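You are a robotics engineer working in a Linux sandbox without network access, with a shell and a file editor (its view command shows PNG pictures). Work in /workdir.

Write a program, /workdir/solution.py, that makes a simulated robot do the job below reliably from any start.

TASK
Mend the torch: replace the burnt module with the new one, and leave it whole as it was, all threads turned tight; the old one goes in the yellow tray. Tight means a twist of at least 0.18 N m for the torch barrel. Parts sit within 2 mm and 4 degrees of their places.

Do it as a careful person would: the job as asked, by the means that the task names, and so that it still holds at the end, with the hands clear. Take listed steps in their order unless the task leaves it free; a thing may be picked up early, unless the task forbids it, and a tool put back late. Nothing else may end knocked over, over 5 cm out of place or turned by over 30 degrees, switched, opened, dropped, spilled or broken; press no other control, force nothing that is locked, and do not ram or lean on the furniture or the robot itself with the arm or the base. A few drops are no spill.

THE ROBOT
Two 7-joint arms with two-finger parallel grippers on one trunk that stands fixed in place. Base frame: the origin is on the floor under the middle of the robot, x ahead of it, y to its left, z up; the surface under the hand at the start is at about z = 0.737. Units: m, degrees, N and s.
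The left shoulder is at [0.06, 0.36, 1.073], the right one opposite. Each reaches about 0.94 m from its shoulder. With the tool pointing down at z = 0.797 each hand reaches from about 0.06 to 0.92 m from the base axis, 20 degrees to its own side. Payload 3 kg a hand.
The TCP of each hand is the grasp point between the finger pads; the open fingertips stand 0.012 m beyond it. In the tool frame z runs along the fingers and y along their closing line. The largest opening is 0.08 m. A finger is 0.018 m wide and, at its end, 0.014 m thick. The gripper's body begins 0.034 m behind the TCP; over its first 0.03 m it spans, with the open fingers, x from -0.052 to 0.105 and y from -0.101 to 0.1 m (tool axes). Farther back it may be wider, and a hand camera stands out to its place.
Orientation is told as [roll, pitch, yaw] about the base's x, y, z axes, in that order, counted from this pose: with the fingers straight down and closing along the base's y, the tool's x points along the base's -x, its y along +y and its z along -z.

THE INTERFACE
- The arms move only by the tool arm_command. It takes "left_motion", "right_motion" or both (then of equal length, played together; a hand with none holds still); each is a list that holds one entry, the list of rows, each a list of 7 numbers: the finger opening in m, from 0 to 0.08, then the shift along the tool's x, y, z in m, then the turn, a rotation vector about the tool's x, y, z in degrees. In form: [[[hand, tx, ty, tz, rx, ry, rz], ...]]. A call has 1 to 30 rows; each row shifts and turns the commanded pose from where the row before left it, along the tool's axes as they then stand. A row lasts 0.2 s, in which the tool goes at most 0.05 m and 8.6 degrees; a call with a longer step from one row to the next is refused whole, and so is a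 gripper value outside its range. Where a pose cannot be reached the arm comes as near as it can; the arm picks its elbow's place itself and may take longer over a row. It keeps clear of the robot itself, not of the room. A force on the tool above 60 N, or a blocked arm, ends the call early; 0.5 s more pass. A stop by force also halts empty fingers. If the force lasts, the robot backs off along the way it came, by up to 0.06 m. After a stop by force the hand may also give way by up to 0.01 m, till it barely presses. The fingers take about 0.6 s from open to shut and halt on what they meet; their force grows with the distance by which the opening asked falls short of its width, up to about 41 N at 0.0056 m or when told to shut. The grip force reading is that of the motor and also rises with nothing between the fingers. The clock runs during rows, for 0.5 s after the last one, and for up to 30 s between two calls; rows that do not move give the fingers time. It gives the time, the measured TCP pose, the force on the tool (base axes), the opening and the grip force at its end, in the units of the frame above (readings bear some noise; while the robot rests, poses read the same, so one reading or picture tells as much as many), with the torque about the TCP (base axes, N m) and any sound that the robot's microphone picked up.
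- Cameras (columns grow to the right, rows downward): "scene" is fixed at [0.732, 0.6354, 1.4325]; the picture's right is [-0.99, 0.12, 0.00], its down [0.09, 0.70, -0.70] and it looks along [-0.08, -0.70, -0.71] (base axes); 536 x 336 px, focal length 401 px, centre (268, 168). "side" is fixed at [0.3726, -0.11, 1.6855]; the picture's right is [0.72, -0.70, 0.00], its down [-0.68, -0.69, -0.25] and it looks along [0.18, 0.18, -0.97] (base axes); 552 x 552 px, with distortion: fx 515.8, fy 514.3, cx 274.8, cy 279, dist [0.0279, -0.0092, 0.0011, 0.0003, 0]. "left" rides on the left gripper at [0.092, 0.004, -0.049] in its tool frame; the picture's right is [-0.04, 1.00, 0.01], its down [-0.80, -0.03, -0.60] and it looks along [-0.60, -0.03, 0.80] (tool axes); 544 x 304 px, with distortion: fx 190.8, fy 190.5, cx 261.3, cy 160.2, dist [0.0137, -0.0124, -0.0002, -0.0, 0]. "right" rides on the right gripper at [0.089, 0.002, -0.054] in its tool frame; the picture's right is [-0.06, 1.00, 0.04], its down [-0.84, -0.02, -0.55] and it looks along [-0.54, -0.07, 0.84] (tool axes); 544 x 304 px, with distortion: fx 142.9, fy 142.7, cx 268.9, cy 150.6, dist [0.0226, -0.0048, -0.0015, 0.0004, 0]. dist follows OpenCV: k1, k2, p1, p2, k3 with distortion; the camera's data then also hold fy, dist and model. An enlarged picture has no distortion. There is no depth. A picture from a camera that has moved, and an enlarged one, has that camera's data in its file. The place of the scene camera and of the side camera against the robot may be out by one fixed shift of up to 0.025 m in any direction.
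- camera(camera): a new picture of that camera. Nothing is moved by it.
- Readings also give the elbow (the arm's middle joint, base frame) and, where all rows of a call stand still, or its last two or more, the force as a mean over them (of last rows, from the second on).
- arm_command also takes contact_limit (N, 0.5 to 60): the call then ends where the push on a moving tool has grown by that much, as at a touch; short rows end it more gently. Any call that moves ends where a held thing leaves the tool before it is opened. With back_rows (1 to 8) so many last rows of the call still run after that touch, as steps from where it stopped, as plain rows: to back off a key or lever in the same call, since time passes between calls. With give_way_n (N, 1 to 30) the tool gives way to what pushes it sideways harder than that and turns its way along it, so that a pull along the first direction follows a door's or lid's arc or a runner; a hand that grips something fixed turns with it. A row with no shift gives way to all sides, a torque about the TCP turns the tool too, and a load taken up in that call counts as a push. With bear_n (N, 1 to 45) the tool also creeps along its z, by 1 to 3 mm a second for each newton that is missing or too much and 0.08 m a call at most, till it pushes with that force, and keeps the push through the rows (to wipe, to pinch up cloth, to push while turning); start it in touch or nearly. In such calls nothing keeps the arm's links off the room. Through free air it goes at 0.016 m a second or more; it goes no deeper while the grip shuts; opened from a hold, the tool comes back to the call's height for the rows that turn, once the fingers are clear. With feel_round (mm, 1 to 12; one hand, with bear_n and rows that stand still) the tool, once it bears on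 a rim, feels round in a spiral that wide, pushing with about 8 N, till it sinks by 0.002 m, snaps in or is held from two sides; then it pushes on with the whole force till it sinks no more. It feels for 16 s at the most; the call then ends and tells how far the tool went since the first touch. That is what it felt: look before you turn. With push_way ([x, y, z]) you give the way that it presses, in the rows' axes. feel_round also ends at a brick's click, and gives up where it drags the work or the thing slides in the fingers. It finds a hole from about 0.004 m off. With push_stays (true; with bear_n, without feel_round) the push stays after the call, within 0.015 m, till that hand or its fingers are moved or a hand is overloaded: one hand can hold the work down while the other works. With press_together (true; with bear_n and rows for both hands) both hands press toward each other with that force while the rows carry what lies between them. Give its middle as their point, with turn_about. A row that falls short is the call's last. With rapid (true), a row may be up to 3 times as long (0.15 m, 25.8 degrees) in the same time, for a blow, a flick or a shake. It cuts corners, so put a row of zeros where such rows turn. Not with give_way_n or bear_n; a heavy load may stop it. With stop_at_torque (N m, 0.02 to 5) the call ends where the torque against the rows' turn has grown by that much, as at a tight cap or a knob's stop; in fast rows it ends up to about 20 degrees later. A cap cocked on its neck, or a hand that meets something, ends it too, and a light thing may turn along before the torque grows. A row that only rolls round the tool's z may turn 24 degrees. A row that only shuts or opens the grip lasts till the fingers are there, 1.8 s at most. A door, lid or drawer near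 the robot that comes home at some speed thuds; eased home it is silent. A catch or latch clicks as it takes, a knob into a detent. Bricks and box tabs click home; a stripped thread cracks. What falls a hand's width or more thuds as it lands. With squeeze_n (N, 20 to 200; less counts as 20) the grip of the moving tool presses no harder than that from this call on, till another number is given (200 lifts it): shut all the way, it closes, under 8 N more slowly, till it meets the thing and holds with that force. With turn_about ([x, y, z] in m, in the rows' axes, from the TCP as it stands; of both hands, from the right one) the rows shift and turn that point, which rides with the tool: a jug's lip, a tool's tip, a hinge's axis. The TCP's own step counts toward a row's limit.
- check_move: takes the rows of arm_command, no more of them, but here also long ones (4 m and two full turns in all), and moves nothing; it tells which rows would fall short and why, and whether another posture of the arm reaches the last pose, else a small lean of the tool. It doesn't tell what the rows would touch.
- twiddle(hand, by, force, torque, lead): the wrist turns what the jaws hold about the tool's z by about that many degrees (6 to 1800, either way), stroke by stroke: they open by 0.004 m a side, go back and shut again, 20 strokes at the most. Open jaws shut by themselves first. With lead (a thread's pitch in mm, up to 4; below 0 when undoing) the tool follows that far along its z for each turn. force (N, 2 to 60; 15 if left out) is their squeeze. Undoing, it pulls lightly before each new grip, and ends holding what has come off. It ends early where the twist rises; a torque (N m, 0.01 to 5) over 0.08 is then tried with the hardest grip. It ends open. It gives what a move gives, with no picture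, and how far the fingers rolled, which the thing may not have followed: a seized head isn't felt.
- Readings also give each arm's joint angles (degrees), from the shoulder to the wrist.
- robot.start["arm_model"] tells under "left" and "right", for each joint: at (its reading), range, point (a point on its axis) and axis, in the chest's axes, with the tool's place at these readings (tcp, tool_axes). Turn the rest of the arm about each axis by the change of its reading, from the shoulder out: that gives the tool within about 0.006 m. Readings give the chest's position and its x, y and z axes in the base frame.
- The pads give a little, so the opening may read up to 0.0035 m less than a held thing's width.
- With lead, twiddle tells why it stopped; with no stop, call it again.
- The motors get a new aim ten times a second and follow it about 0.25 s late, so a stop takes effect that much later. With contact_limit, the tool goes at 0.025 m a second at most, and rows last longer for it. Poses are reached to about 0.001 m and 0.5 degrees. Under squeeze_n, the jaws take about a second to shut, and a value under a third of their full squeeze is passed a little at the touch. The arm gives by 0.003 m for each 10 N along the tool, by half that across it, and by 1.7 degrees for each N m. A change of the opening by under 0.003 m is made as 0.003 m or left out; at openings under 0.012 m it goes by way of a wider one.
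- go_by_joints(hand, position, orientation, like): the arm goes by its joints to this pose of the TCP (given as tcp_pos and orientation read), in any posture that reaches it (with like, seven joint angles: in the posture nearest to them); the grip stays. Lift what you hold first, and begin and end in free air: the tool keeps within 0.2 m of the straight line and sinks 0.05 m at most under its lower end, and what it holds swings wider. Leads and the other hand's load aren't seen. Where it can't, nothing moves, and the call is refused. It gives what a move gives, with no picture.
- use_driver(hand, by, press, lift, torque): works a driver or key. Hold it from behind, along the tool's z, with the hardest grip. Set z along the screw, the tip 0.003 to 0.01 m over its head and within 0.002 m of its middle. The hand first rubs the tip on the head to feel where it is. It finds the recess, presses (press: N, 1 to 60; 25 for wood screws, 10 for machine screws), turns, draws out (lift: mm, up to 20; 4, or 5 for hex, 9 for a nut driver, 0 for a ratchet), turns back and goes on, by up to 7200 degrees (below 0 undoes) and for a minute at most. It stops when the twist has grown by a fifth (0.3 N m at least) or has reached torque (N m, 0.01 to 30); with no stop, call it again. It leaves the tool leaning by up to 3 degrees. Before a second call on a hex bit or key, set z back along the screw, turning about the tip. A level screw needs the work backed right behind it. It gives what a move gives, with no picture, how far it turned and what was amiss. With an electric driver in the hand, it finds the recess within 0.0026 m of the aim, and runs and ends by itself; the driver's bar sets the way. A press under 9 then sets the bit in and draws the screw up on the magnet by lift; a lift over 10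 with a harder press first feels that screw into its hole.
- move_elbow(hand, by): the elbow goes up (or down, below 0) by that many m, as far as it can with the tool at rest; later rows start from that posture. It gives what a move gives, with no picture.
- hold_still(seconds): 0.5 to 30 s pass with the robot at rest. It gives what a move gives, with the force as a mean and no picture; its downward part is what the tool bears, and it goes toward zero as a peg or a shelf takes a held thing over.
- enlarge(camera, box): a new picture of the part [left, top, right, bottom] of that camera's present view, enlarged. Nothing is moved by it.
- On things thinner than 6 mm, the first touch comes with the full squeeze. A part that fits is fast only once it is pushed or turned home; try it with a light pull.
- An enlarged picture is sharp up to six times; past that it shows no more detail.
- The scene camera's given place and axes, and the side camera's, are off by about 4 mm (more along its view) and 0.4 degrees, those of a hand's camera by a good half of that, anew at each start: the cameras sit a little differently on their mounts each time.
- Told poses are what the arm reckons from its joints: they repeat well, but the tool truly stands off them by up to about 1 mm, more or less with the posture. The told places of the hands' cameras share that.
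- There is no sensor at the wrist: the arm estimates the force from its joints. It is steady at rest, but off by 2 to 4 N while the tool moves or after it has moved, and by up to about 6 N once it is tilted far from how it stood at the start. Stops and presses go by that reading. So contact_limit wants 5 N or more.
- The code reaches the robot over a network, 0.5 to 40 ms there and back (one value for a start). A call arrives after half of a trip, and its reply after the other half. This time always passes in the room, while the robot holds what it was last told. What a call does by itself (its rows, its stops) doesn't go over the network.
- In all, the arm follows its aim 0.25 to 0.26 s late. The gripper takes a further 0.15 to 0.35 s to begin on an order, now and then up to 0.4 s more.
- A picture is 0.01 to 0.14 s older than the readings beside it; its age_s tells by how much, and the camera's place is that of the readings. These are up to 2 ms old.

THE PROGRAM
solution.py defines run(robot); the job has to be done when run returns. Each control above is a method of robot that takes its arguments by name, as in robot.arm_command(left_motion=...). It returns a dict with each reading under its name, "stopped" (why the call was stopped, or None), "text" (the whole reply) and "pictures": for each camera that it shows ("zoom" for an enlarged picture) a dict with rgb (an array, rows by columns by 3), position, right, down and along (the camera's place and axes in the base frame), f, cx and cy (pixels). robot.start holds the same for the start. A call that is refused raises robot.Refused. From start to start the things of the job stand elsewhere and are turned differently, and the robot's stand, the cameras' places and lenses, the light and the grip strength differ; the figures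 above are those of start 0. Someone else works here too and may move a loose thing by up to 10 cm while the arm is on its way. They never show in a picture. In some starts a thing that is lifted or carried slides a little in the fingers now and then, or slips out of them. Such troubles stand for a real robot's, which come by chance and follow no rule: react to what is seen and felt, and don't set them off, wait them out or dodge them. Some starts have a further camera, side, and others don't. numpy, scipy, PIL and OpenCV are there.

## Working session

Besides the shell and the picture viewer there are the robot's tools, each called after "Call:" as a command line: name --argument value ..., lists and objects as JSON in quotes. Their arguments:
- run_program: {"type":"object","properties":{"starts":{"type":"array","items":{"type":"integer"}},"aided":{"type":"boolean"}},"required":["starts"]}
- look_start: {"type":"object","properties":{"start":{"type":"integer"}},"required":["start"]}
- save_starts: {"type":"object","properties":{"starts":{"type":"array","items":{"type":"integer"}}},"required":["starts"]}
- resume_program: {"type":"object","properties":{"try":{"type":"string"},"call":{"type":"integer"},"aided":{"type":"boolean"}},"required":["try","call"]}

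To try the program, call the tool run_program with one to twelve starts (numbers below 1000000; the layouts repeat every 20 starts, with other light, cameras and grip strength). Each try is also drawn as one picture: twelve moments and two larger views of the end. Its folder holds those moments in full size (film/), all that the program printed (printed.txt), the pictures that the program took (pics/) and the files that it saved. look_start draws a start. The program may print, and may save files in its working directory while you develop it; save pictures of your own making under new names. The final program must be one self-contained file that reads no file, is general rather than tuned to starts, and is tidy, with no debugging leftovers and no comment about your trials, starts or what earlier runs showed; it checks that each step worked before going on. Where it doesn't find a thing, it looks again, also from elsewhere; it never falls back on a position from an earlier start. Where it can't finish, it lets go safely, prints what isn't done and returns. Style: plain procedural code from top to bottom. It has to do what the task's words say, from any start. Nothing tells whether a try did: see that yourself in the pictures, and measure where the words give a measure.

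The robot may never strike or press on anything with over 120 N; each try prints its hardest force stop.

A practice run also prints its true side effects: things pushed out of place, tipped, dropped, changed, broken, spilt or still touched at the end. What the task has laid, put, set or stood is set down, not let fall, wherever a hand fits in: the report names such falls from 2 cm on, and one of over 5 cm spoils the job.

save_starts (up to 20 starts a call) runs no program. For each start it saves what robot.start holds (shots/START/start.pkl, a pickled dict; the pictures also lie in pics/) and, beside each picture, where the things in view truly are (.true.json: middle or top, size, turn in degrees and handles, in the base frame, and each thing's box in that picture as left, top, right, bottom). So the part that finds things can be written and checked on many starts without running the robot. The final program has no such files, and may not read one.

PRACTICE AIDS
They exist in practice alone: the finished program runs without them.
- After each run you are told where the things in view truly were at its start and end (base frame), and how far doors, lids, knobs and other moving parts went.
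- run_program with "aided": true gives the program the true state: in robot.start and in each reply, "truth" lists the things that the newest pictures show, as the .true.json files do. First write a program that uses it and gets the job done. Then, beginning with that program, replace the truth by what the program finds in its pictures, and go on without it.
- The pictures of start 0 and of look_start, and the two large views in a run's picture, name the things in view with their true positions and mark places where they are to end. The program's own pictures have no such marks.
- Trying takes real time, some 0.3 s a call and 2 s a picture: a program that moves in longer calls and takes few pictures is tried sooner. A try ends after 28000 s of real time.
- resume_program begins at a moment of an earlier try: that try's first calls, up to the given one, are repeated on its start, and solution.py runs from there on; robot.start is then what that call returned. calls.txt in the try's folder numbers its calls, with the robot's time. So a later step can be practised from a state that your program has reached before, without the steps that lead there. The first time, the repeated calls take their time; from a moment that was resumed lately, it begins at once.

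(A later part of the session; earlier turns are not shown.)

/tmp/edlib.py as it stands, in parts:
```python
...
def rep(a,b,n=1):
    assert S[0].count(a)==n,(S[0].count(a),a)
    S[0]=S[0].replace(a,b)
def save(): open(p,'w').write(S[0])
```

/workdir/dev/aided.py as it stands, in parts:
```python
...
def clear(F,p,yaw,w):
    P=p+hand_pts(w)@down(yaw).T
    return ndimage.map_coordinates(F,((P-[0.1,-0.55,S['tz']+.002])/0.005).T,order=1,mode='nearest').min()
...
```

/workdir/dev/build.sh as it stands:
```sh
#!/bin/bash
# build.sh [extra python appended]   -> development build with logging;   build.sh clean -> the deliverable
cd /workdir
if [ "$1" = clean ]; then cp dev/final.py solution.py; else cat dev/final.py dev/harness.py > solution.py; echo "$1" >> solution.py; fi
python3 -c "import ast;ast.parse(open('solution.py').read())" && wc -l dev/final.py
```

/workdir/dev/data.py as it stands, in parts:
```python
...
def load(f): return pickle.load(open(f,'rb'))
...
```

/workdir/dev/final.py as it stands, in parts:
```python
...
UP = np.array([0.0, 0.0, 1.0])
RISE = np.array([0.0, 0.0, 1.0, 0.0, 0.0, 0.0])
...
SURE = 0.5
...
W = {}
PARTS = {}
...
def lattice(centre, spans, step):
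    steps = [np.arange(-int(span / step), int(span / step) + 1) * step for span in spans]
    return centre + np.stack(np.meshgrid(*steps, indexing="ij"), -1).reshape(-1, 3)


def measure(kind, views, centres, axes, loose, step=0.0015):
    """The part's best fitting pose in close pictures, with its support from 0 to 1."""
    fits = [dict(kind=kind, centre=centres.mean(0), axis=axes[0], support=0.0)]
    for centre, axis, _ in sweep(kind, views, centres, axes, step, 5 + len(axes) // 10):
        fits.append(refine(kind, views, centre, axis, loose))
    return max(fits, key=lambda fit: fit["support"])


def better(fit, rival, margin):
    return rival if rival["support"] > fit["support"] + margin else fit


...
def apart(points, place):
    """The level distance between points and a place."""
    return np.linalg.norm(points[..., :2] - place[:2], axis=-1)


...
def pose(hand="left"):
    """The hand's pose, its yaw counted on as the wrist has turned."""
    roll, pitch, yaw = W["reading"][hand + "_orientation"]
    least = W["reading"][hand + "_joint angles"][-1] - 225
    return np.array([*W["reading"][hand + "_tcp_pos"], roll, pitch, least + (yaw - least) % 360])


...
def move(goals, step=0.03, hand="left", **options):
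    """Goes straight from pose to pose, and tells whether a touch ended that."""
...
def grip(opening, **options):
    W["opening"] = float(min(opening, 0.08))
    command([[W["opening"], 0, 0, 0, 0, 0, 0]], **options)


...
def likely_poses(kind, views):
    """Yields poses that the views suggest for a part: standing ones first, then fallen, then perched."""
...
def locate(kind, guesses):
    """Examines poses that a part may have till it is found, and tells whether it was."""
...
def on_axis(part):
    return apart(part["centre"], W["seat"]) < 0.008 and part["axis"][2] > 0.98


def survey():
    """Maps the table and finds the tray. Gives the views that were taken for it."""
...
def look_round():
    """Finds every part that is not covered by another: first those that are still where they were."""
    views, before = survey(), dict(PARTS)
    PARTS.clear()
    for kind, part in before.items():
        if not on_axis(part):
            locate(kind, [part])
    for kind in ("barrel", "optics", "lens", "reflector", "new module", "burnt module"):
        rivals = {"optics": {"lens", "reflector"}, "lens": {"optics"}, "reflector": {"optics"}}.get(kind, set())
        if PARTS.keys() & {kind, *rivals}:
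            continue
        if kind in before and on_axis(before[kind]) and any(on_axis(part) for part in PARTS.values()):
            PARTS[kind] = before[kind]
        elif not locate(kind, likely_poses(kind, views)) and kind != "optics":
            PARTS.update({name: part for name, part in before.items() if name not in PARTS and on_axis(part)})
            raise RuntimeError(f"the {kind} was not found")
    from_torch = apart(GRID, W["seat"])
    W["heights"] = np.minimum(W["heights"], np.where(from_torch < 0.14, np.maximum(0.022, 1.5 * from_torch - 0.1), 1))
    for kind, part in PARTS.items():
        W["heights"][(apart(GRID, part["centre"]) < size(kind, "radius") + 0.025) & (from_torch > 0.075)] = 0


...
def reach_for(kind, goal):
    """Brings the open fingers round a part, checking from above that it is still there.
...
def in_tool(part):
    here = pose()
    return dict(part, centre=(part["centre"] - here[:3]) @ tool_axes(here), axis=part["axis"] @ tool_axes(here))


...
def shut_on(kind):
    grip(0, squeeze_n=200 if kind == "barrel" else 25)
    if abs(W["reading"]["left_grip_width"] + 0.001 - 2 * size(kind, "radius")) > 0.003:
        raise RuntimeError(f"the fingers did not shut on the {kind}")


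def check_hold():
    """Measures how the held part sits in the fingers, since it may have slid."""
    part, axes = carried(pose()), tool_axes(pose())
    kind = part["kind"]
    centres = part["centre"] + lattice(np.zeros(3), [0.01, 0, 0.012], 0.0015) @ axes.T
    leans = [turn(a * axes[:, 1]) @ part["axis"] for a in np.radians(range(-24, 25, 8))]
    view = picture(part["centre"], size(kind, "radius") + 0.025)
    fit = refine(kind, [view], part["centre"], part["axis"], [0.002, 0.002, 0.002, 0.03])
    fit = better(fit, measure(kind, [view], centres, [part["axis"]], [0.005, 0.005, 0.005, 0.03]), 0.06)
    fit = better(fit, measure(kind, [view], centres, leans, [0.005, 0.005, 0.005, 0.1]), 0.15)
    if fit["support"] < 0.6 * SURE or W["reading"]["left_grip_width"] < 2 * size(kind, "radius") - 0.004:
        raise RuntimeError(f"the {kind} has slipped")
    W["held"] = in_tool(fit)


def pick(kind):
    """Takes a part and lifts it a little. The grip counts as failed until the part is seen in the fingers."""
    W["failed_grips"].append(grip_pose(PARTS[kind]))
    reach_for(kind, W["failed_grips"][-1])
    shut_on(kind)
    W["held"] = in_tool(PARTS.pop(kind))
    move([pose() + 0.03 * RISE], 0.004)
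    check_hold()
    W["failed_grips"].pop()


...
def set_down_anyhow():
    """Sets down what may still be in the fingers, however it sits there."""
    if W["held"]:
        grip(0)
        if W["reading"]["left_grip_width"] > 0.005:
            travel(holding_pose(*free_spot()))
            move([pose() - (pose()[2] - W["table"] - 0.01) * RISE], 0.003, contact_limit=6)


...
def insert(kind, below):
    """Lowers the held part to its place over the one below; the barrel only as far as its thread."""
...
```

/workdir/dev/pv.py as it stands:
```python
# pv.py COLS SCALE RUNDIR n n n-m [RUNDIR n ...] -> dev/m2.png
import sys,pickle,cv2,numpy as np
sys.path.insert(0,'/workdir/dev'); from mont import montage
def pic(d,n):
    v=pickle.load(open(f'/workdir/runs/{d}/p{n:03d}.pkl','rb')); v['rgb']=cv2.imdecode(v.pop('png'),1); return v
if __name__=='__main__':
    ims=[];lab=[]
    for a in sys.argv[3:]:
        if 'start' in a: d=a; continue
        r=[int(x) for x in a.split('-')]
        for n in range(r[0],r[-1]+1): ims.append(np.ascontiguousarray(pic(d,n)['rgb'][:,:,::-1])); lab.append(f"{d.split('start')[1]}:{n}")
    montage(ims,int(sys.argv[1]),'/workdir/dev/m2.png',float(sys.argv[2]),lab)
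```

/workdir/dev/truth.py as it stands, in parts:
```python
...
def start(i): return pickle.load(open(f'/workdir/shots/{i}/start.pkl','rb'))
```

```bash
cd /workdir && grep -v "^.*measure v1 a1" runs/033_start47/log.txt | cut -c1-190 | sed -n 1,95p
```

```text
  15   13.1 p004 sweep barrel 197109x1 [680.0 95.0 90.0]:0.57 [685.0 90.0 75.0]:0.54 [680.0 90.0 60.0]:0.48 
  36   34.3 p011 gauge_torch scale 1.050 table 0.7475 true [0.747, 0.776] seat [684.2 91.8 795.0] mount [-0.8 0.8 1.7 3.4 -0.3 1.5] (3s)
  66   53.7 p020 find_tray {'centre': array([ 0.555, -0.095]), 'yaw': 0, 'support': np.float64(0.9291411923320407)} true [[0.554, -0.093, 0.758], 86.0] 
  66   53.7 p020 sweep barrel 11551x1 [684.0 92.0 76.0]:0.90 [684.0 92.0 88.0]:0.75 [684.0 92.0 100.0]:0.55 [682.0 122.0 32.0]:0.46 
  72   66.7 p022 elbow [9.7, 35.1, 15.7, 96.3, -11.5, 49.9, -115.1] None
  73   66.7 p023 measure v3 a1 barrel sup 0.76 at [683.9 91.5 77.9] tilt 0.1 home [-0.2 -0.3 0.4] | err [-0.1 0.5 1.4] true tilt 0 
  73   66.7 p023 measure v3 a1 barrel sup 0.47 at [683.9 91.5 76.8] tilt 179.9 home [-0.3 -0.3 -0.7] | err [-0.1 0.5 0.3] true tilt 0 
  73   66.7 p023 sweep new module 29506x1 [644.0 -108.0 15.0]:0.89 [684.0 87.0 67.0]:0.44 [687.0 39.0 15.0]:0.43 [679.0 144.0 15.0]:0.42 
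  80   78.9 p026 measure v3 a1 new module sup 0.74 at [644.2 -107.1 14.0] tilt 0.1 | err [0.2 -0.1 -0.5] true tilt 0 
  80   78.9 p026 measure v3 a1 new module sup 0.41 at [644.3 -107.4 18.7] tilt 177.7 | err [0.3 -0.4 4.2] true tilt 0 
  80   78.9 p026 look_round ['barrel', 'optics', 'new module', 'burnt module'] (4s)
  93   97.4 p028 roll_to (15,) stop False F 2 1 M 0.15 B 49.0 0 C 0 
 100  109.2 p028 roll_to (15,) stop False F 3 -0 M 0.11 B -166.0 0 C 0 
 105  120.3 p028 roll_to (15,) stop False F 1 2 M 0.06 B -22.0 0 C 0 
 112  132.0 p028 roll_to (15,) stop False F 1 0 M 0.15 B 124.0 0 C 0 
 117  142.4 p028 roll_to (15,) stop False F 0 2 M 0.03 B -91.0 0 C 0 
 122  152.7 p028 roll_to (15,) stop False F 4 2 M -0.02 B 53.0 0 C 0 
 128  164.4 p028 roll_to (15,) stop False F 1 2 M -0.06 B -161.0 1 C 0 
 132  173.8 p028 roll_to (15,) stop False F 3 3 M -0.03 B -15.0 0 C 0 
 135  175.3 p030 case_follows True 
 140  182.3 p030 shut_on barrel dw -0.7 
 141  185.3 p030 roll_to (-135,) stop False F 1 -2 M 0.12 B -106.0 0 C 0 
 142  187.8 p030 roll_to (15,) stop False F 1 0 M 0.12 B 44.0 0 C 0 
 145  189.4 p032 case_follows False 
 146  189.4 p033 measure v1 a7 HELD barrel sup 0.92 at [684.2 92.0 92.6] tilt 0.2 home [0.0 0.2 15.1] | err [0.2 -0.0 1.1] true tilt 0 
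 146  189.4 p033 check_hold in hand [-0.8 0.2 10.2] lean -0.2 
 148  189.4 p033 best_pose barrel [683.0 252.0 43.0] [0.0 -0.0 -20.0] unreach 2 
 150  195.5 p033 move carry top 167 end 68 
 151  195.5 p034 measure v1 a7 HELD barrel sup 0.90 at [684.3 252.7 56.7] tilt 0.4 | err [0.3 0.7 0.1] true tilt 0 
 151  195.5 p034 check_hold in hand [-0.8 0.3 10.7] lean -0.3 
 153  200.4 p034 lower high 0.1 F [0.9, -0.1, -0.3] 
 163  215.5 p037 measure v3 a1 barrel sup 0.73 at [683.8 251.3 32.6] tilt 0.3 | err [-0.2 -0.7 1.1] true tilt 0 
 163  215.5 p037 measure v3 a1 barrel sup 0.21 at [683.7 251.4 31.7] tilt 179.8 | err [-0.3 -0.6 0.2] true tilt 0 
 165  215.5 p037 best_pose optics [684.0 92.0 84.0] [0.0 0.0 5.0] unreach 2 
 172  229.9 p039 shut_on optics dw -0.8 
 174  232.1 p040 measure v1 a7 HELD optics sup 0.44 at [687.7 93.0 122.8] tilt 25.5 home [3.5 1.2 40.7] | err [3.7 1.0 41.3] true tilt 0 
 174  232.1 p040 check_hold in hand [-3.0 1.0 -9.3] lean -25.6 
 176  232.1 p040 best_pose optics [543.0 31.0 7.0] [0.0 -20.0 -60.0] unreach 2 
 177  236.7 p040 move carry top 197 end 45 
 178  236.7 p041 measure v1 a7 HELD optics sup 0.52 at [547.9 25.3 69.5] tilt 23.3 | err [-113.1 -54.7 -9.0] true tilt 52 
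 178  236.7 p041 check_hold in hand [-3.0 1.3 -21.1] lean -25.0 
 182  242.1 p041 lower high 32.3 F [0.6, 0.5, 0.5] 
 182  242.1 p041 PRINT Trouble: something lies on the place that was free
 185  242.8 p041 best_pose optics [560.0 290.0 -4.0] [0.0 -20.0 -140.0] unreach 2 
 186  245.5 p041 STOP stopped in row 10 (left hand): the held thing left the tool; the commanded  [0.5447, 0.0277, 0.8455] [-0.1, -20.0, -59.7] [0.5, 0.9, -1.4]
 186  245.5 p041 PRINT Trouble: stopped in row 10 (left hand): the held thing left the tool; the commanded pose is now the measured one
 218  269.0 p050 find_tray {'centre': array([ 0.555, -0.095]), 'yaw': 0, 'support': np.float64(0.9367590923346907)} true [[0.554, -0.093, 0.758], 86.0] 
 226  282.9 p053 measure v3 a1 new module sup 0.88 at [644.6 -107.3 15.3] tilt 0.1 | err [0.6 -0.3 0.8] true tilt 0 
 226  282.9 p053 measure v3 a1 new module sup 0.48 at [643.8 -107.4 21.0] tilt 175.0 | err [-0.2 -0.4 6.5] true tilt 0 
 234  297.9 p056 measure v3 a1 barrel sup 0.63 at [683.3 251.2 33.6] tilt 0.1 | err [-0.7 -0.8 2.1] true tilt 0 
 234  297.9 p056 measure v3 a1 barrel sup 0.16 at [683.4 251.8 29.8] tilt 179.1 | err [-0.6 -0.2 -1.7] true tilt 0 
 234  297.9 p056 sweep optics 29829x1 [779.0 177.0 15.0]:0.34 [754.0 437.0 15.0]:0.32 [802.0 184.0 15.0]:0.32 [784.0 187.0 15.0]:0.30 
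 241  309.4 p059 measure v3 a1 optics sup 0.08 at [779.5 174.5 25.5] tilt 2.9 | err [118.5 94.5 -53.0] true tilt 52 
 241  309.4 p059 measure v3 a300 optics sup 0.16 at [795.5 180.2 28.9] tilt 12.3 | err [134.5 100.2 -49.6] true tilt 52 (3s)
 241  309.4 p059 measure v3 a1 optics sup 0.17 at [799.8 180.6 35.0] tilt 170.3 | err [138.8 100.6 -43.5] true tilt 52 
 247  323.7 p062 measure v3 a1 optics sup 0.11 at [754.4 453.0 7.2] tilt 5.4 | err [93.4 373.0 -71.3] true tilt 52 
 247  323.7 p062 measure v3 a300 optics sup 0.16 at [738.3 420.9 22.6] tilt 133.0 | err [77.3 340.9 -55.9] true tilt 52 (4s)
 247  323.7 p062 measure v3 a1 optics sup 0.09 at [735.7 414.6 20.7] tilt 48.0 | err [74.7 334.6 -57.8] true tilt 52 
 253  337.9 p065 measure v3 a1 optics sup 0.06 at [812.0 188.6 5.7] tilt 1.9 | err [151.0 108.6 -72.8] true tilt 52 
 253  337.9 p065 measure v3 a300 optics sup 0.15 at [811.6 186.2 7.3] tilt 13.3 | err [150.6 106.2 -71.2] true tilt 52 (3s)
 253  337.9 p065 measure v3 a1 optics sup 0.19 at [817.7 188.7 2.7] tilt 165.5 | err [156.7 108.7 -75.8] true tilt 52 
 253  337.9 p065 sweep optics 29404x16 [569.0 -16.0 22.0]:0.46 [704.0 52.0 22.0]:0.33 [704.0 49.0 22.0]:0.33 [774.0 197.0 22.0]:0.33 (8s)
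 255  355.6 p065 elbow [14.3, 21.5, 24.4, 105.4, -10.4, 55.1, -101.5] None
 261  363.1 p068 measure v3 a1 optics sup 0.46 at [568.8 -13.6 29.6] tilt 179.2 | err [-92.2 -93.6 -48.9] true tilt 52 
 261  363.1 p068 measure v3 a300 optics sup 0.35 at [569.4 -16.3 29.2] tilt 170.5 | err [-91.6 -96.3 -49.3] true tilt 52 (3s)
 261  363.1 p068 measure v3 a1 optics sup 0.14 at [574.4 -10.1 24.2] tilt 1.8 | err [-86.6 -90.1 -54.3] true tilt 52 
 268  377.8 p071 measure v3 a1 optics sup 0.06 at [719.8 68.5 32.6] tilt 89.1 | err [58.8 -11.5 -45.9] true tilt 52 
 268  377.8 p071 measure v3 a300 optics sup 0.12 at [688.2 68.2 6.0] tilt 158.2 | err [27.2 -11.8 -72.5] true tilt 52 (3s)
 268  377.8 p071 measure v3 a1 optics sup 0.13 at [683.9 71.2 7.7] tilt 22.8 | err [22.9 -8.8 -70.8] true tilt 52 
 275  391.8 p074 measure v3 a1 optics sup 0.09 at [771.5 183.3 17.7] tilt 84.8 | err [110.5 103.3 -60.8] true tilt 52 
 275  391.8 p074 measure v3 a300 optics sup 0.17 at [783.6 213.6 4.6] tilt 161.8 | err [122.6 133.6 -73.9] true tilt 52 (3s)
 275  391.8 p074 measure v3 a1 optics sup 0.11 at [782.5 217.0 11.3] tilt 17.2 | err [121.5 137.0 -67.2] true tilt 52 
 275  391.8 p074 sweep optics 26667x17 [664.0 80.0 67.0]:0.43 [668.0 84.0 67.0]:0.41 [676.0 88.0 63.0]:0.40 [672.0 64.0 39.0]:0.40 (6s)
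 282  413.0 p077 measure v3 a1 optics sup 0.10 at [662.5 80.2 76.2] tilt 1.4 | err [1.5 0.2 -2.3] true tilt 52 
 282  413.0 p077 measure v3 a300 optics sup 0.20 at [653.7 76.5 73.7] tilt 141.2 | err [-7.3 -3.5 -4.8] true tilt 52 (3s)
 282  413.0 p077 measure v3 a1 optics sup 0.19 at [658.8 78.5 80.9] tilt 42.7 | err [-2.2 -1.5 2.4] true tilt 52 
 290  426.0 p080 measure v3 a1 optics sup 0.10 at [682.3 79.8 43.9] tilt 90.4 | err [21.3 -0.2 -34.6] true tilt 52 
 290  426.0 p080 measure v3 a300 optics sup 0.18 at [674.4 79.3 54.7] tilt 162.5 | err [13.4 -0.7 -23.8] true tilt 52 (3s)
 290  426.0 p080 measure v3 a1 optics sup 0.14 at [675.1 83.0 53.3] tilt 18.8 | err [14.1 3.0 -25.2] true tilt 52 
 290  426.0 p080 sweep lens 29829x1 [569.0 -13.0 10.0]:0.85 [574.0 -18.0 10.0]:0.34 [564.0 -18.0 10.0]:0.32 [569.0 -6.0 10.0]:0.31 
 298  441.2 p083 measure v3 a1 lens sup 0.73 at [568.8 -13.3 9.7] tilt 0.3 | err [-0.2 0.7 1.2] true tilt 0 
 298  441.2 p083 measure v3 a1 lens sup 0.48 at [568.9 -13.3 10.3] tilt 179.5 | err [-0.1 0.7 1.8] true tilt 0 
 298  441.2 p083 sweep reflector 29586x1 [772.0 184.0 15.0]:0.46 [777.0 42.0 15.0]:0.45 [689.0 57.0 15.0]:0.45 [642.0 -91.0 15.0]:0.43 
 305  454.0 p086 measure v3 a1 reflector sup 0.26 at [775.2 179.0 25.1] tilt 2.5 | err [114.2 99.0 -53.4] true tilt 52 
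 305  454.0 p086 measure v3 a300 reflector sup 0.37 at [768.6 179.0 16.4] tilt 95.6 | err [107.6 99.0 -62.1] true tilt 52 (3s)
 305  454.0 p086 measure v3 a1 reflector sup 0.35 at [768.6 179.1 16.6] tilt 84.0 | err [107.6 99.1 -61.9] true tilt 52 
 311  466.9 p089 measure v3 a1 reflector sup 0.25 at [778.4 57.7 17.2] tilt 3.5 | err [117.4 -22.3 -61.3] true tilt 52 
 311  466.9 p089 measure v3 a300 reflector sup 0.31 at [763.9 45.0 29.6] tilt 82.7 | err [102.9 -35.0 -49.0] true tilt 52 
 311  466.9 p089 measure v3 a1 reflector sup 0.32 at [764.3 43.1 30.7] tilt 98.0 | err [103.3 -36.9 -47.8] true tilt 52 
 319  481.1 p092 measure v3 a1 reflector sup 0.21 at [673.6 40.0 19.2] tilt 1.6 | err [12.6 -40.0 -59.3] true tilt 52 
 319  481.1 p092 measure v3 a300 reflector sup 0.27 at [682.5 72.8 26.3] tilt 82.1 | err [21.5 -7.2 -52.2] true tilt 52 (3s)
 319  481.1 p092 measure v3 a1 reflector sup 0.31 at [676.2 78.9 32.3] tilt 97.6 | err [15.2 -1.1 -46.2] true tilt 52 
 327  496.2 p095 measure v3 a1 reflector sup 0.24 at [640.5 -100.5 10.7] tilt 4.6 | err [-20.5 -180.5 -67.8] true tilt 52 
 327  496.2 p095 measure v3 a300 reflector sup 0.25 at [651.5 -104.3 -1.2] tilt 144.7 | err [-9.5 -184.3 -79.7] true tilt 52 (3s)
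 327  496.2 p095 measure v3 a1 reflector sup 0.26 at [642.1 -106.8 4.8] tilt 175.7 | err [-18.9 -186.8 -73.7] true tilt 52 
```

View /workdir/runs/033_start47/film.png

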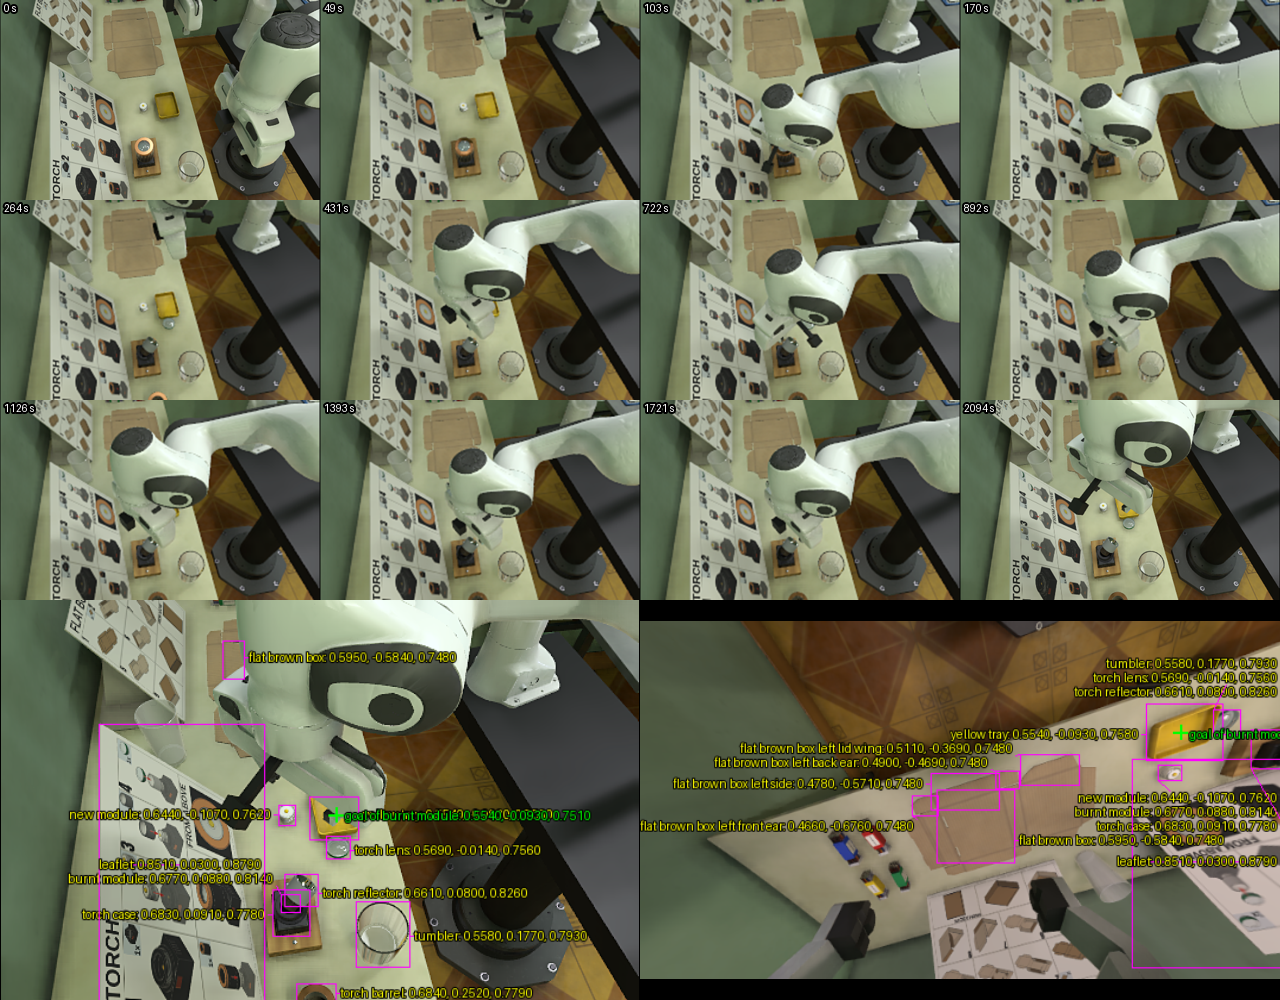

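```bash
cd /workdir && grep -n "p03[789] \|p04[01] " runs/033_start47/log.txt | cut -c1-200; sed -n 165,190p runs/033_start47/calls.txt | cut -c1-220; python3 dev/pv.py 2 1 033_start47 38-41; grep -B8 -A3 "PRINT Trouble" runs/033_start46/log.txt | cut -c1-200
```

```text
43: 163  215.5 p037 measure v3 a1 barrel sup 0.73 at [683.8 251.3 32.6] tilt 0.3 | err [-0.2 -0.7 1.1] true tilt 0 
44: 163  215.5 p037 measure v3 a1 barrel sup 0.21 at [683.7 251.4 31.7] tilt 179.8 | err [-0.3 -0.6 0.2] true tilt 0 
45: 165  215.5 p037 best_pose optics [684.0 92.0 84.0] [0.0 0.0 5.0] unreach 2 
46: 168  224.5 p038 measure v1 a1 optics sup 0.78 at [685.0 91.3 82.7] tilt 0.9 home [0.9 -0.5 0.5] | err [1.0 -0.7 1.2] true tilt 0 
47: 170  226.9 p039 measure v1 a1 optics sup 0.79 at [684.9 91.7 81.6] tilt 1.1 home [0.7 -0.1 -0.5] | err [0.9 -0.3 0.1] true tilt 0 
48: 172  229.9 p039 shut_on optics dw -0.8 
49: 174  232.1 p040 measure v1 a1 HELD optics sup 0.15 at [695.6 91.8 122.8] tilt 0.6 | err [11.6 -0.2 41.3] true tilt 0 
50: 174  232.1 p040 measure v1 a7 HELD optics sup 0.44 at [687.7 93.0 122.8] tilt 25.5 home [3.5 1.2 40.7] | err [3.7 1.0 41.3] true tilt 0 
51: 174  232.1 p040 check_hold in hand [-3.0 1.0 -9.3] lean -25.6 
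52: 176  232.1 p040 best_pose optics [543.0 31.0 7.0] [0.0 -20.0 -60.0] unreach 2 
53: 177  236.7 p040 move carry top 197 end 45 
54: 178  236.7 p041 measure v1 a1 HELD optics sup 0.45 at [542.8 35.4 66.0] tilt 5.6 | err [-118.2 -44.6 -12.5] true tilt 52 
55: 178  236.7 p041 measure v1 a7 HELD optics sup 0.52 at [547.9 25.3 69.5] tilt 23.3 | err [-113.1 -54.7 -9.0] true tilt 52 
56: 178  236.7 p041 check_hold in hand [-3.0 1.3 -21.1] lean -25.0 
57: 182  242.1 p041 lower high 32.3 F [0.6, 0.5, 0.5] 
58: 182  242.1 p041 PRINT Trouble: something lies on the place that was free
59: 185  242.8 p041 best_pose optics [560.0 290.0 -4.0] [0.0 -20.0 -140.0] unreach 2 
60: 186  245.5 p041 STOP stopped in row 10 (left hand): the held thing left the tool; the commanded  [0.5447, 0.0277, 0.8455] [-0.1, -20.0, -59.7] [0.5, 0.9, -1.4]
61: 186  245.5 p041 PRINT Trouble: stopped in row 10 (left hand): the held thing left the tool; the commanded pose is now the measured one
165 216.8 s check_move
166 218.5 s arm_command
167 224.5 s arm_command
168 224.5 s enlarge
169 226.9 s arm_command
170 226.9 s enlarge
171 227.8 s arm_command
172 229.9 s arm_command
173 232.1 s arm_command
174 232.1 s enlarge
175 232.8 s check_move
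176 232.8 s check_move
177 236.7 s arm_command
178 236.8 s enlarge
179 237.9 s arm_command
180 238.6 s arm_command
181 239.3 s arm_command
182 242.1 s arm_command
183 242.8 s arm_command
184 243.2 s check_move
185 243.3 s check_move
186 245.5 s arm_command
187 246.6 s arm_command
188 248.1 s arm_command
189 249.8 s arm_command
190 249.9 s check_move
 129  160.4 p028 roll_to (15,) stop False F 3 3 M 0.01 B -148.0 0 C 0 
 136  172.2 p028 roll_to (15,) stop False F 2 3 M 0.04 B -2.0 0 C 0 
 139  173.8 p030 case_follows False 
 140  173.8 p031 measure v1 a1 HELD barrel sup 0.76 at [519.1 50.2 83.6] tilt 0.3 home [-0.3 -0.9 14.1] | err [0.1 0.2 0.5] true tilt 0 
 140  173.8 p031 measure v1 a7 HELD barrel sup 0.76 at [519.1 50.2 83.6] tilt 0.3 home [-0.3 -0.9 14.1] | err [0.1 0.2 0.5] true tilt 0 
 140  173.8 p031 check_hold in hand [0.7 -0.3 12.4] lean -0.1 
 142  173.8 p031 best_pose barrel [400.0 71.0 41.0] [0.0 -0.0 -20.0] unreach 0 
 143  176.0 p031 STOP stopped in row 6 (left hand): the held thing left the tool; the commanded p [0.5192, 0.0509, 0.8622] [-0.1, -0.1, 15.1] [1.2, 0.2, 2.3]
 143  176.0 p031 PRINT Trouble: stopped in row 6 (left hand): the held thing left the tool; the commanded pose is now the measured one
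 174  203.5 p040 find_tray {'centre': array([ 0.405, -0.125]), 'yaw': -78, 'support': np.float64(0.8815266257490074)} true [[0.402, -0.124, 0.741], 11.0] 
 182  218.6 p042 elbow [27.3, 28.2, 17.0, 121.0, -14.3, 32.6, -90.5] None
 183  218.6 p043 measure v3 a1 new module sup 0.78 at [469.5 -47.0 14.1] tilt 0.1 | err [-0.5 -0.0 0.1] true tilt 0 
```

View /workdir/dev/m2.png

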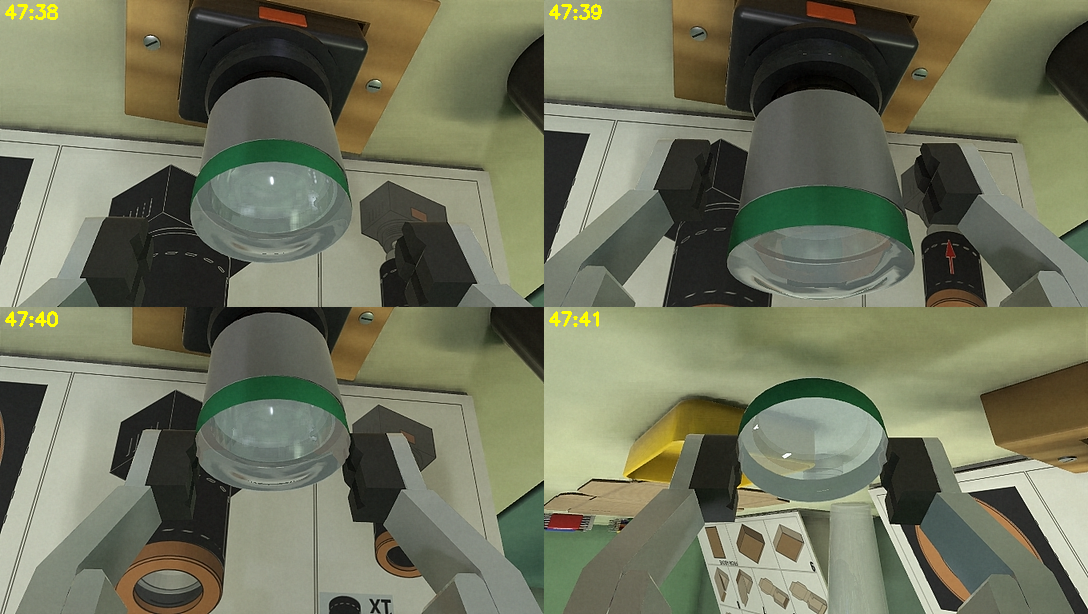

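```bash
cd /workdir && cp dev/final.py dev/final_v4.py && cat dev/edlib.py && python3 - <<'E'
import sys; sys.path.insert(0,'/workdir/dev')
from edlib import *
rep('''    views, before = survey(), dict(PARTS)
    PARTS.clear()
    for kind, part in before.items():
        if not on_axis(part):
            locate(kind, [part])
''','''    views, before = survey(), dict(PARTS)
    fitted = {kind: part for kind, part in before.items() if on_axis(part)}
    PARTS.clear()
    for kind, part in before.items():
        if kind not in fitted:
            locate(kind, [part])
''')
rep('''        if kind in before and on_axis(before[kind]) and any(on_axis(part) for part in PARTS.values()):
            PARTS[kind] = before[kind]
        elif not locate(kind, likely_poses(kind, views)) and kind != "optics":
            PARTS.update({name: part for name, part in before.items() if name not in PARTS and on_axis(part)})
            raise RuntimeError(f"the {kind} was not found")
''','''        if kind in fitted and any(on_axis(part) for part in PARTS.values()):
            PARTS[kind] = fitted[kind]
        elif not locate(kind, likely_poses(kind, views)) and kind != "optics":
            if kind not in fitted or all(apart(part["centre"], W["seat"]) > 0.04 for part in PARTS.values()):
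                PARTS.update({**fitted, **PARTS})
                raise RuntimeError(f"the {kind} was not found")
            PARTS[kind] = fitted[kind]
''')
save()
E
dev/build.sh
```

```text
p='/workdir/dev/final.py'; S=[open(p).read()]
def rep(a,b,n=1):
    assert S[0].count(a)==n,(S[0].count(a),a)
    S[0]=S[0].replace(a,b)
def save(): open(p,'w').write(S[0])
1089 dev/final.py
```

Call:
run_program --starts '[47]' --aided true

```text
start 47: the program ran to its end; ended at 661 s after 416 calls; force stops 0; side effects: none; picture: runs/034_start47/film.png
truly, at the start (base frame, m): new module middle [0.644, -0.107, 0.762], turned 35.0 degrees; torch reflector middle [0.684, 0.092, 0.829], turned -97.0 degrees; torch lens middle [0.684, 0.091, 0.847], turned -97.0 degrees; torch barrel middle [0.684, 0.091, 0.824], turned -97.0 degrees; yellow tray top [0.554, -0.093, 0.751], turned 86.0 degrees; tumbler middle [0.558, 0.177, 0.793], turned 6.0 degrees; yellow tray middle [0.554, -0.093, 0.758], turned 86.0 degrees; torch case middle [0.684, 0.091, 0.778], turned -97.0 degrees; flat brown box lid flap middle [0.629, -0.292, 0.748], turned to 0.0 degrees (shut 90.0, open 0.0); wire middle [0.652, 0.491, 0.838], turned to 0.0 degrees (shut 0.0, open 80.0); flat brown box left lid wing middle [0.511, -0.369, 0.748], turned to 0.0 degrees (shut 90.0, open 0.0); red lock peg middle [0.652, 0.463, 0.768], turned -97.0 degrees; wire middle [0.655, 0.519, 0.838], turned to 0.0 degrees (shut 0.0, open 80.0); flat brown box lid middle [0.619, -0.385, 0.748], turned to 0.0 degrees (shut 90.0, open 0.0); thick yellow wire middle [0.654, 0.491, 0.777], turned -97.0 degrees; wire middle [0.659, 0.546, 0.838], turned to 0.0 degrees (shut 0.0, open 80.0)
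truly, at the end (base frame, m): new module middle [0.684, 0.091, 0.809], turned 66.0 degrees; torch reflector middle [0.684, 0.092, 0.829], turned 118.0 degrees; torch lens middle [0.684, 0.092, 0.847], turned 117.0 degrees; torch barrel middle [0.684, 0.091, 0.824], turned -82.0 degrees; burnt module middle [0.554, -0.095, 0.766], turned -121.0 degrees; yellow tray top [0.554, -0.093, 0.751], turned 86.0 degrees; leaflet middle [0.851, 0.03, 0.879], turned -91.0 degrees; torch case middle [0.684, 0.091, 0.778], turned -96.0 degrees; tumbler middle [0.558, 0.177, 0.793], turned 6.0 degrees; flat brown box left side middle [0.478, -0.571, 0.748], turned to 0.0 degrees (shut 90.0, open 0.0); yellow tray middle [0.554, -0.093, 0.758], turned 86.0 degrees; flat brown box left front ear middle [0.466, -0.676, 0.748], turned to -0.0 degrees (shut 90.0, open 0.0); flat brown box left back ear middle [0.49, -0.469, 0.748], turned to 0.0 degrees (shut 90.0, open 0.0); flat brown box middle [0.595, -0.584, 0.748], turned -7.0 degrees; flat brown box left lid wing middle [0.511, -0.369, 0.748], turned to 0.0 degrees (shut 90.0, open 0.0)
truly, parts that move: flat brown box lid flap turns from 90 (shut) to 0 (open) degrees: 0 at the start, 0 to 0 on the way, 0 at the end; wire turns from 0 (shut) to 80 (open) degrees: 0 at the start, 0 to 0 on the way, 0 at the end; flat brown box left lid wing turns from 90 (shut) to 0 (open) degrees: 0 at the start, 0 to 0 on the way, 0 at the end; wire turns from 0 (shut) to 80 (open) degrees: 0 at the start, 0 to 0 on the way, 0 at the end; flat brown box lid turns from 90 (shut) to 0 (open) degrees: 0 at the start, 0 to 0 on the way, 0 at the end; wire turns from 0 (shut) to 80 (open) degrees: 0 at the start, 0 to 0 on the way, 0 at the end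; flat brown box left side turns from 90 (shut) to 0 (open) degrees: 0 at the start, 0 to 0 on the way, 0 at the end; flat brown box left front ear turns from 90 (shut) to 0 (open) degrees: -0 at the start, -0 to -0 on the way, -0 at the end
Trouble: the fingers did not shut on the new module
The torch is mended and the burnt module is in the tray.
```

```bash
cd /workdir && awk '$1>=163' runs/034_start47/log.txt | grep -v "tilt 1[67][0-9]" | cut -c1-170 | sed -n 1,62p
```

```text
 166  214.4 p037 measure v3 a1 barrel sup 0.80 at [683.9 251.7 32.9] tilt 0.1 | err [-0.1 -0.3 0.4] true tilt 0 
 168  214.4 p037 best_pose optics [684.0 92.0 84.0] [0.0 0.0 5.0] unreach 2 
 171  223.3 p038 measure v1 a1 optics sup 0.83 at [684.0 90.2 81.8] tilt 0.5 home [-0.2 -1.4 -0.4] | err [-0.0 0.2 -0.6] true tilt 0 
 173  225.8 p039 measure v1 a1 optics sup 0.85 at [683.6 90.2 82.3] tilt 0.4 home [-0.5 -1.4 0.1] | err [-0.4 0.2 -0.2] true tilt 0 
 177  230.4 p039 shut_on optics dw -1.3 
 179  232.6 p040 measure v1 a1 HELD optics sup 0.79 at [683.3 90.6 112.0] tilt 0.9 home [-0.8 -0.9 29.8] | err [0.3 -0.4 0.5] true tilt 0 
 179  232.6 p040 measure v1 a7 HELD optics sup 0.79 at [683.3 90.6 112.0] tilt 0.9 home [-0.8 -0.9 29.8] | err [0.3 -0.4 0.5] true tilt 0 
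 179  232.6 p040 check_hold in hand [1.1 -0.2 1.1] lean 0.8 
 181  232.6 p040 best_pose optics [564.0 31.0 16.0] [0.0 1.0 -120.0] unreach 2 
 182  238.0 p040 move carry top 162 end 42 
 183  238.0 p041 measure v1 a1 HELD optics sup 0.75 at [564.4 32.3 40.0] tilt 1.0 | err [0.4 0.3 0.5] true tilt 1 
 183  238.0 p041 measure v1 a7 HELD optics sup 0.75 at [564.3 32.3 40.0] tilt 1.0 | err [0.3 0.3 0.5] true tilt 1 
 183  238.0 p041 check_hold in hand [1.5 -0.3 1.2] lean 0.8 
 185  242.7 p041 lower high 0.4 F [0.1, -0.4, 0.1] 
 195  255.7 p044 measure v3 a1 optics sup 0.72 at [563.5 31.9 14.1] tilt 0.5 | err [-0.5 -0.1 -1.4] true tilt 0 
 197  255.7 p044 best_pose burnt module [684.0 92.0 71.0] [0.0 0.0 5.0] unreach 2 
 199  259.2 p045 measure v1 a1 burnt module sup 0.73 at [684.4 90.2 63.3] tilt 0.3 home [0.2 -1.3 0.9] | err [0.4 -0.8 0.8] true tilt 0 
 201  261.2 p046 measure v1 a1 burnt module sup 0.65 at [683.6 90.9 62.7] tilt 0.7 home [-0.5 -0.7 0.3] | err [-0.4 -0.1 0.2] true tilt 0 
 203  264.2 p046 shut_on burnt module dw -1.2 
 205  266.3 p047 measure v1 a1 HELD burnt module sup 0.79 at [683.4 90.8 92.7] tilt 0.8 home [-0.8 -0.8 30.4] | err [-0.6 -0.2 0.2] true tilt 0 
 205  266.3 p047 measure v1 a7 HELD burnt module sup 0.79 at [683.4 90.8 92.6] tilt 0.9 home [-0.7 -0.7 30.3] | err [-0.6 -0.2 0.2] true tilt 0 
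 205  266.3 p047 check_hold in hand [-0.2 -0.1 8.9] lean 0.7 
 207  266.3 p047 best_pose burnt module [555.0 -95.0 28.0] [0.0 0.0 -20.0] unreach 2 
 208  270.1 p047 move carry top 108 end 108 
 209  270.1 p048 find_tray {'centre': array([ 0.555, -0.095]), 'yaw': 0, 'support': np.float64(0.9160175808650164)} true [[0.554, -0.093, 0.758], 86.0] 
 211  271.4 p049 measure v1 a1 HELD burnt module sup 0.80 at [555.5 -95.1 40.4] tilt 0.8 | err [0.5 -0.1 -0.0] true tilt 0 
 211  271.4 p049 measure v1 a7 HELD burnt module sup 0.80 at [555.4 -95.1 40.5] tilt 0.8 | err [0.4 -0.1 -0.0] true tilt 0 
 211  271.4 p049 check_hold in hand [-0.6 -0.0 9.0] lean 0.6 
 212  274.7 p049 lower high 0.4 F [-0.2, 1.3, -0.1] 
 222  288.9 p052 measure v3 a1 burnt module sup 0.75 at [554.3 -95.0 20.3] tilt 0.4 | err [0.3 -0.0 0.9] true tilt 0 
 229  300.1 p055 measure v3 a1 seat sup 0.61 at [683.8 91.7 47.6] tilt 0.0 home [-0.3 0.1 0.1] | err [-0.2 0.7 16.1] true tilt 0 
 231  300.1 p055 best_pose new module [644.0 -107.0 24.0] [0.0 0.0 0.0] unreach 2 
 233  304.0 p056 measure v1 a1 new module sup 0.90 at [644.8 -106.8 14.2] tilt 0.1 | err [0.8 0.2 -1.3] true tilt 0 
 235  307.8 p057 measure v1 a1 new module sup 0.11 at [649.9 -96.3 15.7] tilt 0.4 | err [-20.1 -49.3 0.2] true tilt 0 
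 239  313.3 p057 PRINT Trouble: the fingers did not shut on the new module
 271  341.9 p066 find_tray {'centre': array([ 0.555, -0.095]), 'yaw': 0, 'support': np.float64(0.7611280408687885)} true [[0.554, -0.093, 0.758], 86.0] 
 279  355.8 p069 measure v3 a1 new module sup 0.03 at [661.0 -90.4 16.4] tilt 1.4 | err [-9.0 -43.4 0.9] true tilt 0 
 279  355.8 p069 measure v3 a300 new module sup 0.14 at [637.1 -89.3 30.0] tilt 154.0 | err [-32.9 -42.3 14.5] true tilt 0 (8s)
 279  355.8 p069 measure v3 a1 new module sup 0.06 at [639.4 -84.9 37.0] tilt 27.9 | err [-30.6 -37.9 21.6] true tilt 0 
 287  379.3 p072 measure v3 a1 barrel sup 0.74 at [683.8 252.6 32.2] tilt 0.2 | err [-0.2 0.6 -0.3] true tilt 0 
 295  393.3 p074 elbow [4.9, 25.6, 29.2, 115.6, -18.0, 43.1, -99.9] None
 296  393.3 p075 measure v3 a1 optics sup 0.70 at [563.7 32.0 15.8] tilt 0.6 | err [-0.3 0.0 0.3] true tilt 0 
 304  405.1 p078 measure v3 a1 burnt module sup 0.76 at [555.2 -95.0 17.4] tilt 0.1 | err [1.2 -0.0 -2.1] true tilt 0 
 304  405.1 p078 sweep new module 30304x1 [669.0 -46.0 15.0]:0.86 [684.0 89.0 65.0]:0.52 [689.0 37.0 15.0]:0.46 [679.0 142.0 15.0]:0.44 
 312  419.0 p081 measure v3 a1 new module sup 0.70 at [670.5 -47.1 15.7] tilt 0.1 | err [0.5 -0.1 0.3] true tilt 0 
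 312  419.0 p081 look_round ['barrel', 'optics', 'burnt module', 'new module'] (13s)
 319  429.6 p084 measure v3 a1 seat sup 0.61 at [683.4 91.2 47.9] tilt 0.0 home [-0.5 -0.5 0.3] | err [-0.6 0.2 16.4] true tilt 0 
 321  429.6 p084 best_pose new module [670.0 -47.0 25.0] [0.0 0.0 -35.0] unreach 4 
 323  432.9 p085 measure v1 a1 new module sup 0.94 at [670.4 -47.5 15.4] tilt 0.1 | err [0.4 -0.5 -0.1] true tilt 0 
 325  436.8 p086 measure v1 a1 new module sup 0.85 at [670.4 -47.2 15.1] tilt 0.1 | err [0.4 -0.2 -0.4] true tilt 0 
 329  441.2 p086 shut_on new module dw -0.9 
 331  443.4 p087 measure v1 a1 HELD new module sup 0.86 at [669.9 -47.1 44.5] tilt 0.1 | err [0.9 -0.1 0.1] true tilt 0 
 331  443.4 p087 measure v1 a7 HELD new module sup 0.86 at [669.9 -47.1 44.5] tilt 0.1 | err [0.9 -0.1 0.1] true tilt 0 
 331  443.4 p087 check_hold in hand [0.3 0.0 9.8] lean 0.4 
 333  443.4 p087 best_pose new module [684.0 91.0 73.0] [0.0 0.0 0.0] unreach 4 
 334  446.3 p087 move carry top 95 end 95 
 335  446.3 p088 measure v1 a1 HELD new module sup 0.91 at [683.4 91.0 84.3] tilt 0.6 home [-0.0 -0.2 21.7] | err [0.4 -0.0 -0.1] true tilt 1 
 335  446.3 p088 measure v1 a7 HELD new module sup 0.91 at [683.4 91.0 84.3] tilt 0.6 home [-0.0 -0.2 21.7] | err [0.4 -0.0 -0.1] true tilt 1 
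 335  446.3 p088 check_hold in hand [0.1 -0.2 9.8] lean 0.5 
 336  449.8 p088 lower high -0.8 F [-0.1, -0.2, -0.3] 
 345  461.3 p091 measure v3 a1 new module sup 0.79 at [682.9 91.2 62.2] tilt 0.2 home [-0.5 0.1 -0.5] | err [-0.1 0.2 -0.3] true tilt 0 
 347  461.3 p091 best_pose optics [564.0 32.0 18.0] [0.0 0.0 0.0] unreach 4 
```

```bash
cd /workdir && python3 - <<'E'
import sys; sys.path.insert(0,'/workdir/dev')
from edlib import *
rep('''    centres = part["centre"] + lattice(np.zeros(3), [0.01, 0, 0.012], 0.0015) @ axes.T
''','''    centres = part["centre"] + lattice(0.012 * UP, [0.01, 0, 0.024], 0.0015) @ axes.T
''')
rep('''    fit = better(fit, measure(kind, [view], centres, [part["axis"]], [0.005, 0.005, 0.005, 0.03]), 0.06)
    fit = better(fit, measure(kind, [view], centres, leans, [0.005, 0.005, 0.005, 0.1]), 0.15)
''','''    for ways, slack, margin in (([part["axis"]], 0.03, 0.06), (leans, 0.1, 0.15)):
        rival = measure(kind, [view], centres, ways, [0.005, 0.005, 0.005, slack])
        if rival["support"] > max(fit["support"], 0.9 * SURE) + margin:
            fit = rival
''')
rep('''    reach_for(kind, W["failed_grips"][-1])
    shut_on(kind)
    W["held"] = in_tool(PARTS.pop(kind))
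    move([pose() + 0.03 * RISE], 0.004)
    check_hold()
    W["failed_grips"].pop()
''','''    goal = reach_for(kind, W["failed_grips"][-1])
    shut_on(kind)
    W["held"] = taken = in_tool(PARTS.pop(kind))
    move([pose() + 0.03 * RISE], 0.004)
    check_hold()
    if np.linalg.norm(W["held"]["centre"] - taken["centre"]) > 0.009:
        move([goal], 0.002, contact_limit=6)
        W["held"] = None
        raise RuntimeError(f"the {kind} slid in the fingers and was set back")
    W["failed_grips"].pop()
''')
rep('''    """Sets down what may still be in the fingers, however it sits there."""
    if W["held"]:
        grip(0)
        if W["reading"]["left_grip_width"] > 0.005:
''','''    """Sets down what may still be in the fingers, allowing for it to hang lower than it did."""
    if W["held"]:
        grip(0)
        if W["reading"]["left_grip_width"] > 0.005:
            W["held"]["centre"][2] += 0.025
''')
save()
E
cat > dev/resume.py <<'E'
# resume.py RUNDIR PIC 'python statements' -> extra code that restores W from that picture
import sys, pickle, numpy as np
z = pickle.load(open(f'/workdir/runs/{sys.argv[1]}/p{int(sys.argv[2]):03d}.pkl','rb'))
np.set_printoptions(precision=8)
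print(f'''
from numpy import array
_ready = make_ready
def make_ready(robot):
    robot.start = dict(robot.start, **robot.camera(camera="left"))
    robot.start.setdefault("arm_model", dict(left=dict(point=[[0.06, 0.36, 0]])))
    _ready(robot)
    W.update({z['W']!r}); W.update(screwed=False)
    {sys.argv[3]}
''')
E
python3 - <<'E'
import sys, pickle, cv2, numpy as np
sys.path.insert(0,'/workdir/dev')
import final as F
for n,slide in ((40,0),(41,0.03)):
    z=pickle.load(open(f'/workdir/runs/033_start47/p{n:03d}.pkl','rb')); z['rgb']=cv2.imdecode(z['png'],-1)
    z0=pickle.load(open(f'/workdir/runs/033_start47/p040.pkl','rb'))
    F.W.update(z0['W']); F.W['held']['centre'][2]+=slide; F.pose=lambda h='left':z['pose']; F.picture=lambda *a:z; F.W['reading']={'left_grip_width':.044}
    m=F.measure
    def mm(*a,**k):
        r=m(*a,**k); print('  measure',round(r['support'],2),F.in_tool(r)['centre'].round(4)); return r
    F.measure=mm
    try: F.check_hold(); print(n,F.W['held'])
    except RuntimeError as e: print(n,e)
    F.measure=m
E
dev/build.sh "$(python3 dev/resume.py 033_start47 41 'W.update(held=None); PARTS.update({"burnt module": at_home("burnt module")})')"
```

```text
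  measure 0.79 [0.0006 0.0002 0.0315]
  measure 0.79 [0.0006 0.0002 0.0315]
40 {'kind': 'optics', 'centre': array([0.00055414, 0.00016925, 0.0315167 ]), 'axis': array([-0.00859846, -0.00449764, -0.99995292]), 'support': np.float64(0.7926023977486547)}
  measure 0.5 [-0.0013 -0.      0.0306]
  measure 0.51 [-0.002  -0.0001  0.0309]
41 {'kind': 'optics', 'centre': array([-0.00201556,  0.00034104,  0.03354174]), 'axis': array([ 0.04189451, -0.00853396, -0.99908559]), 'support': np.float64(0.36378122869108026)}
1096 dev/final.py
```

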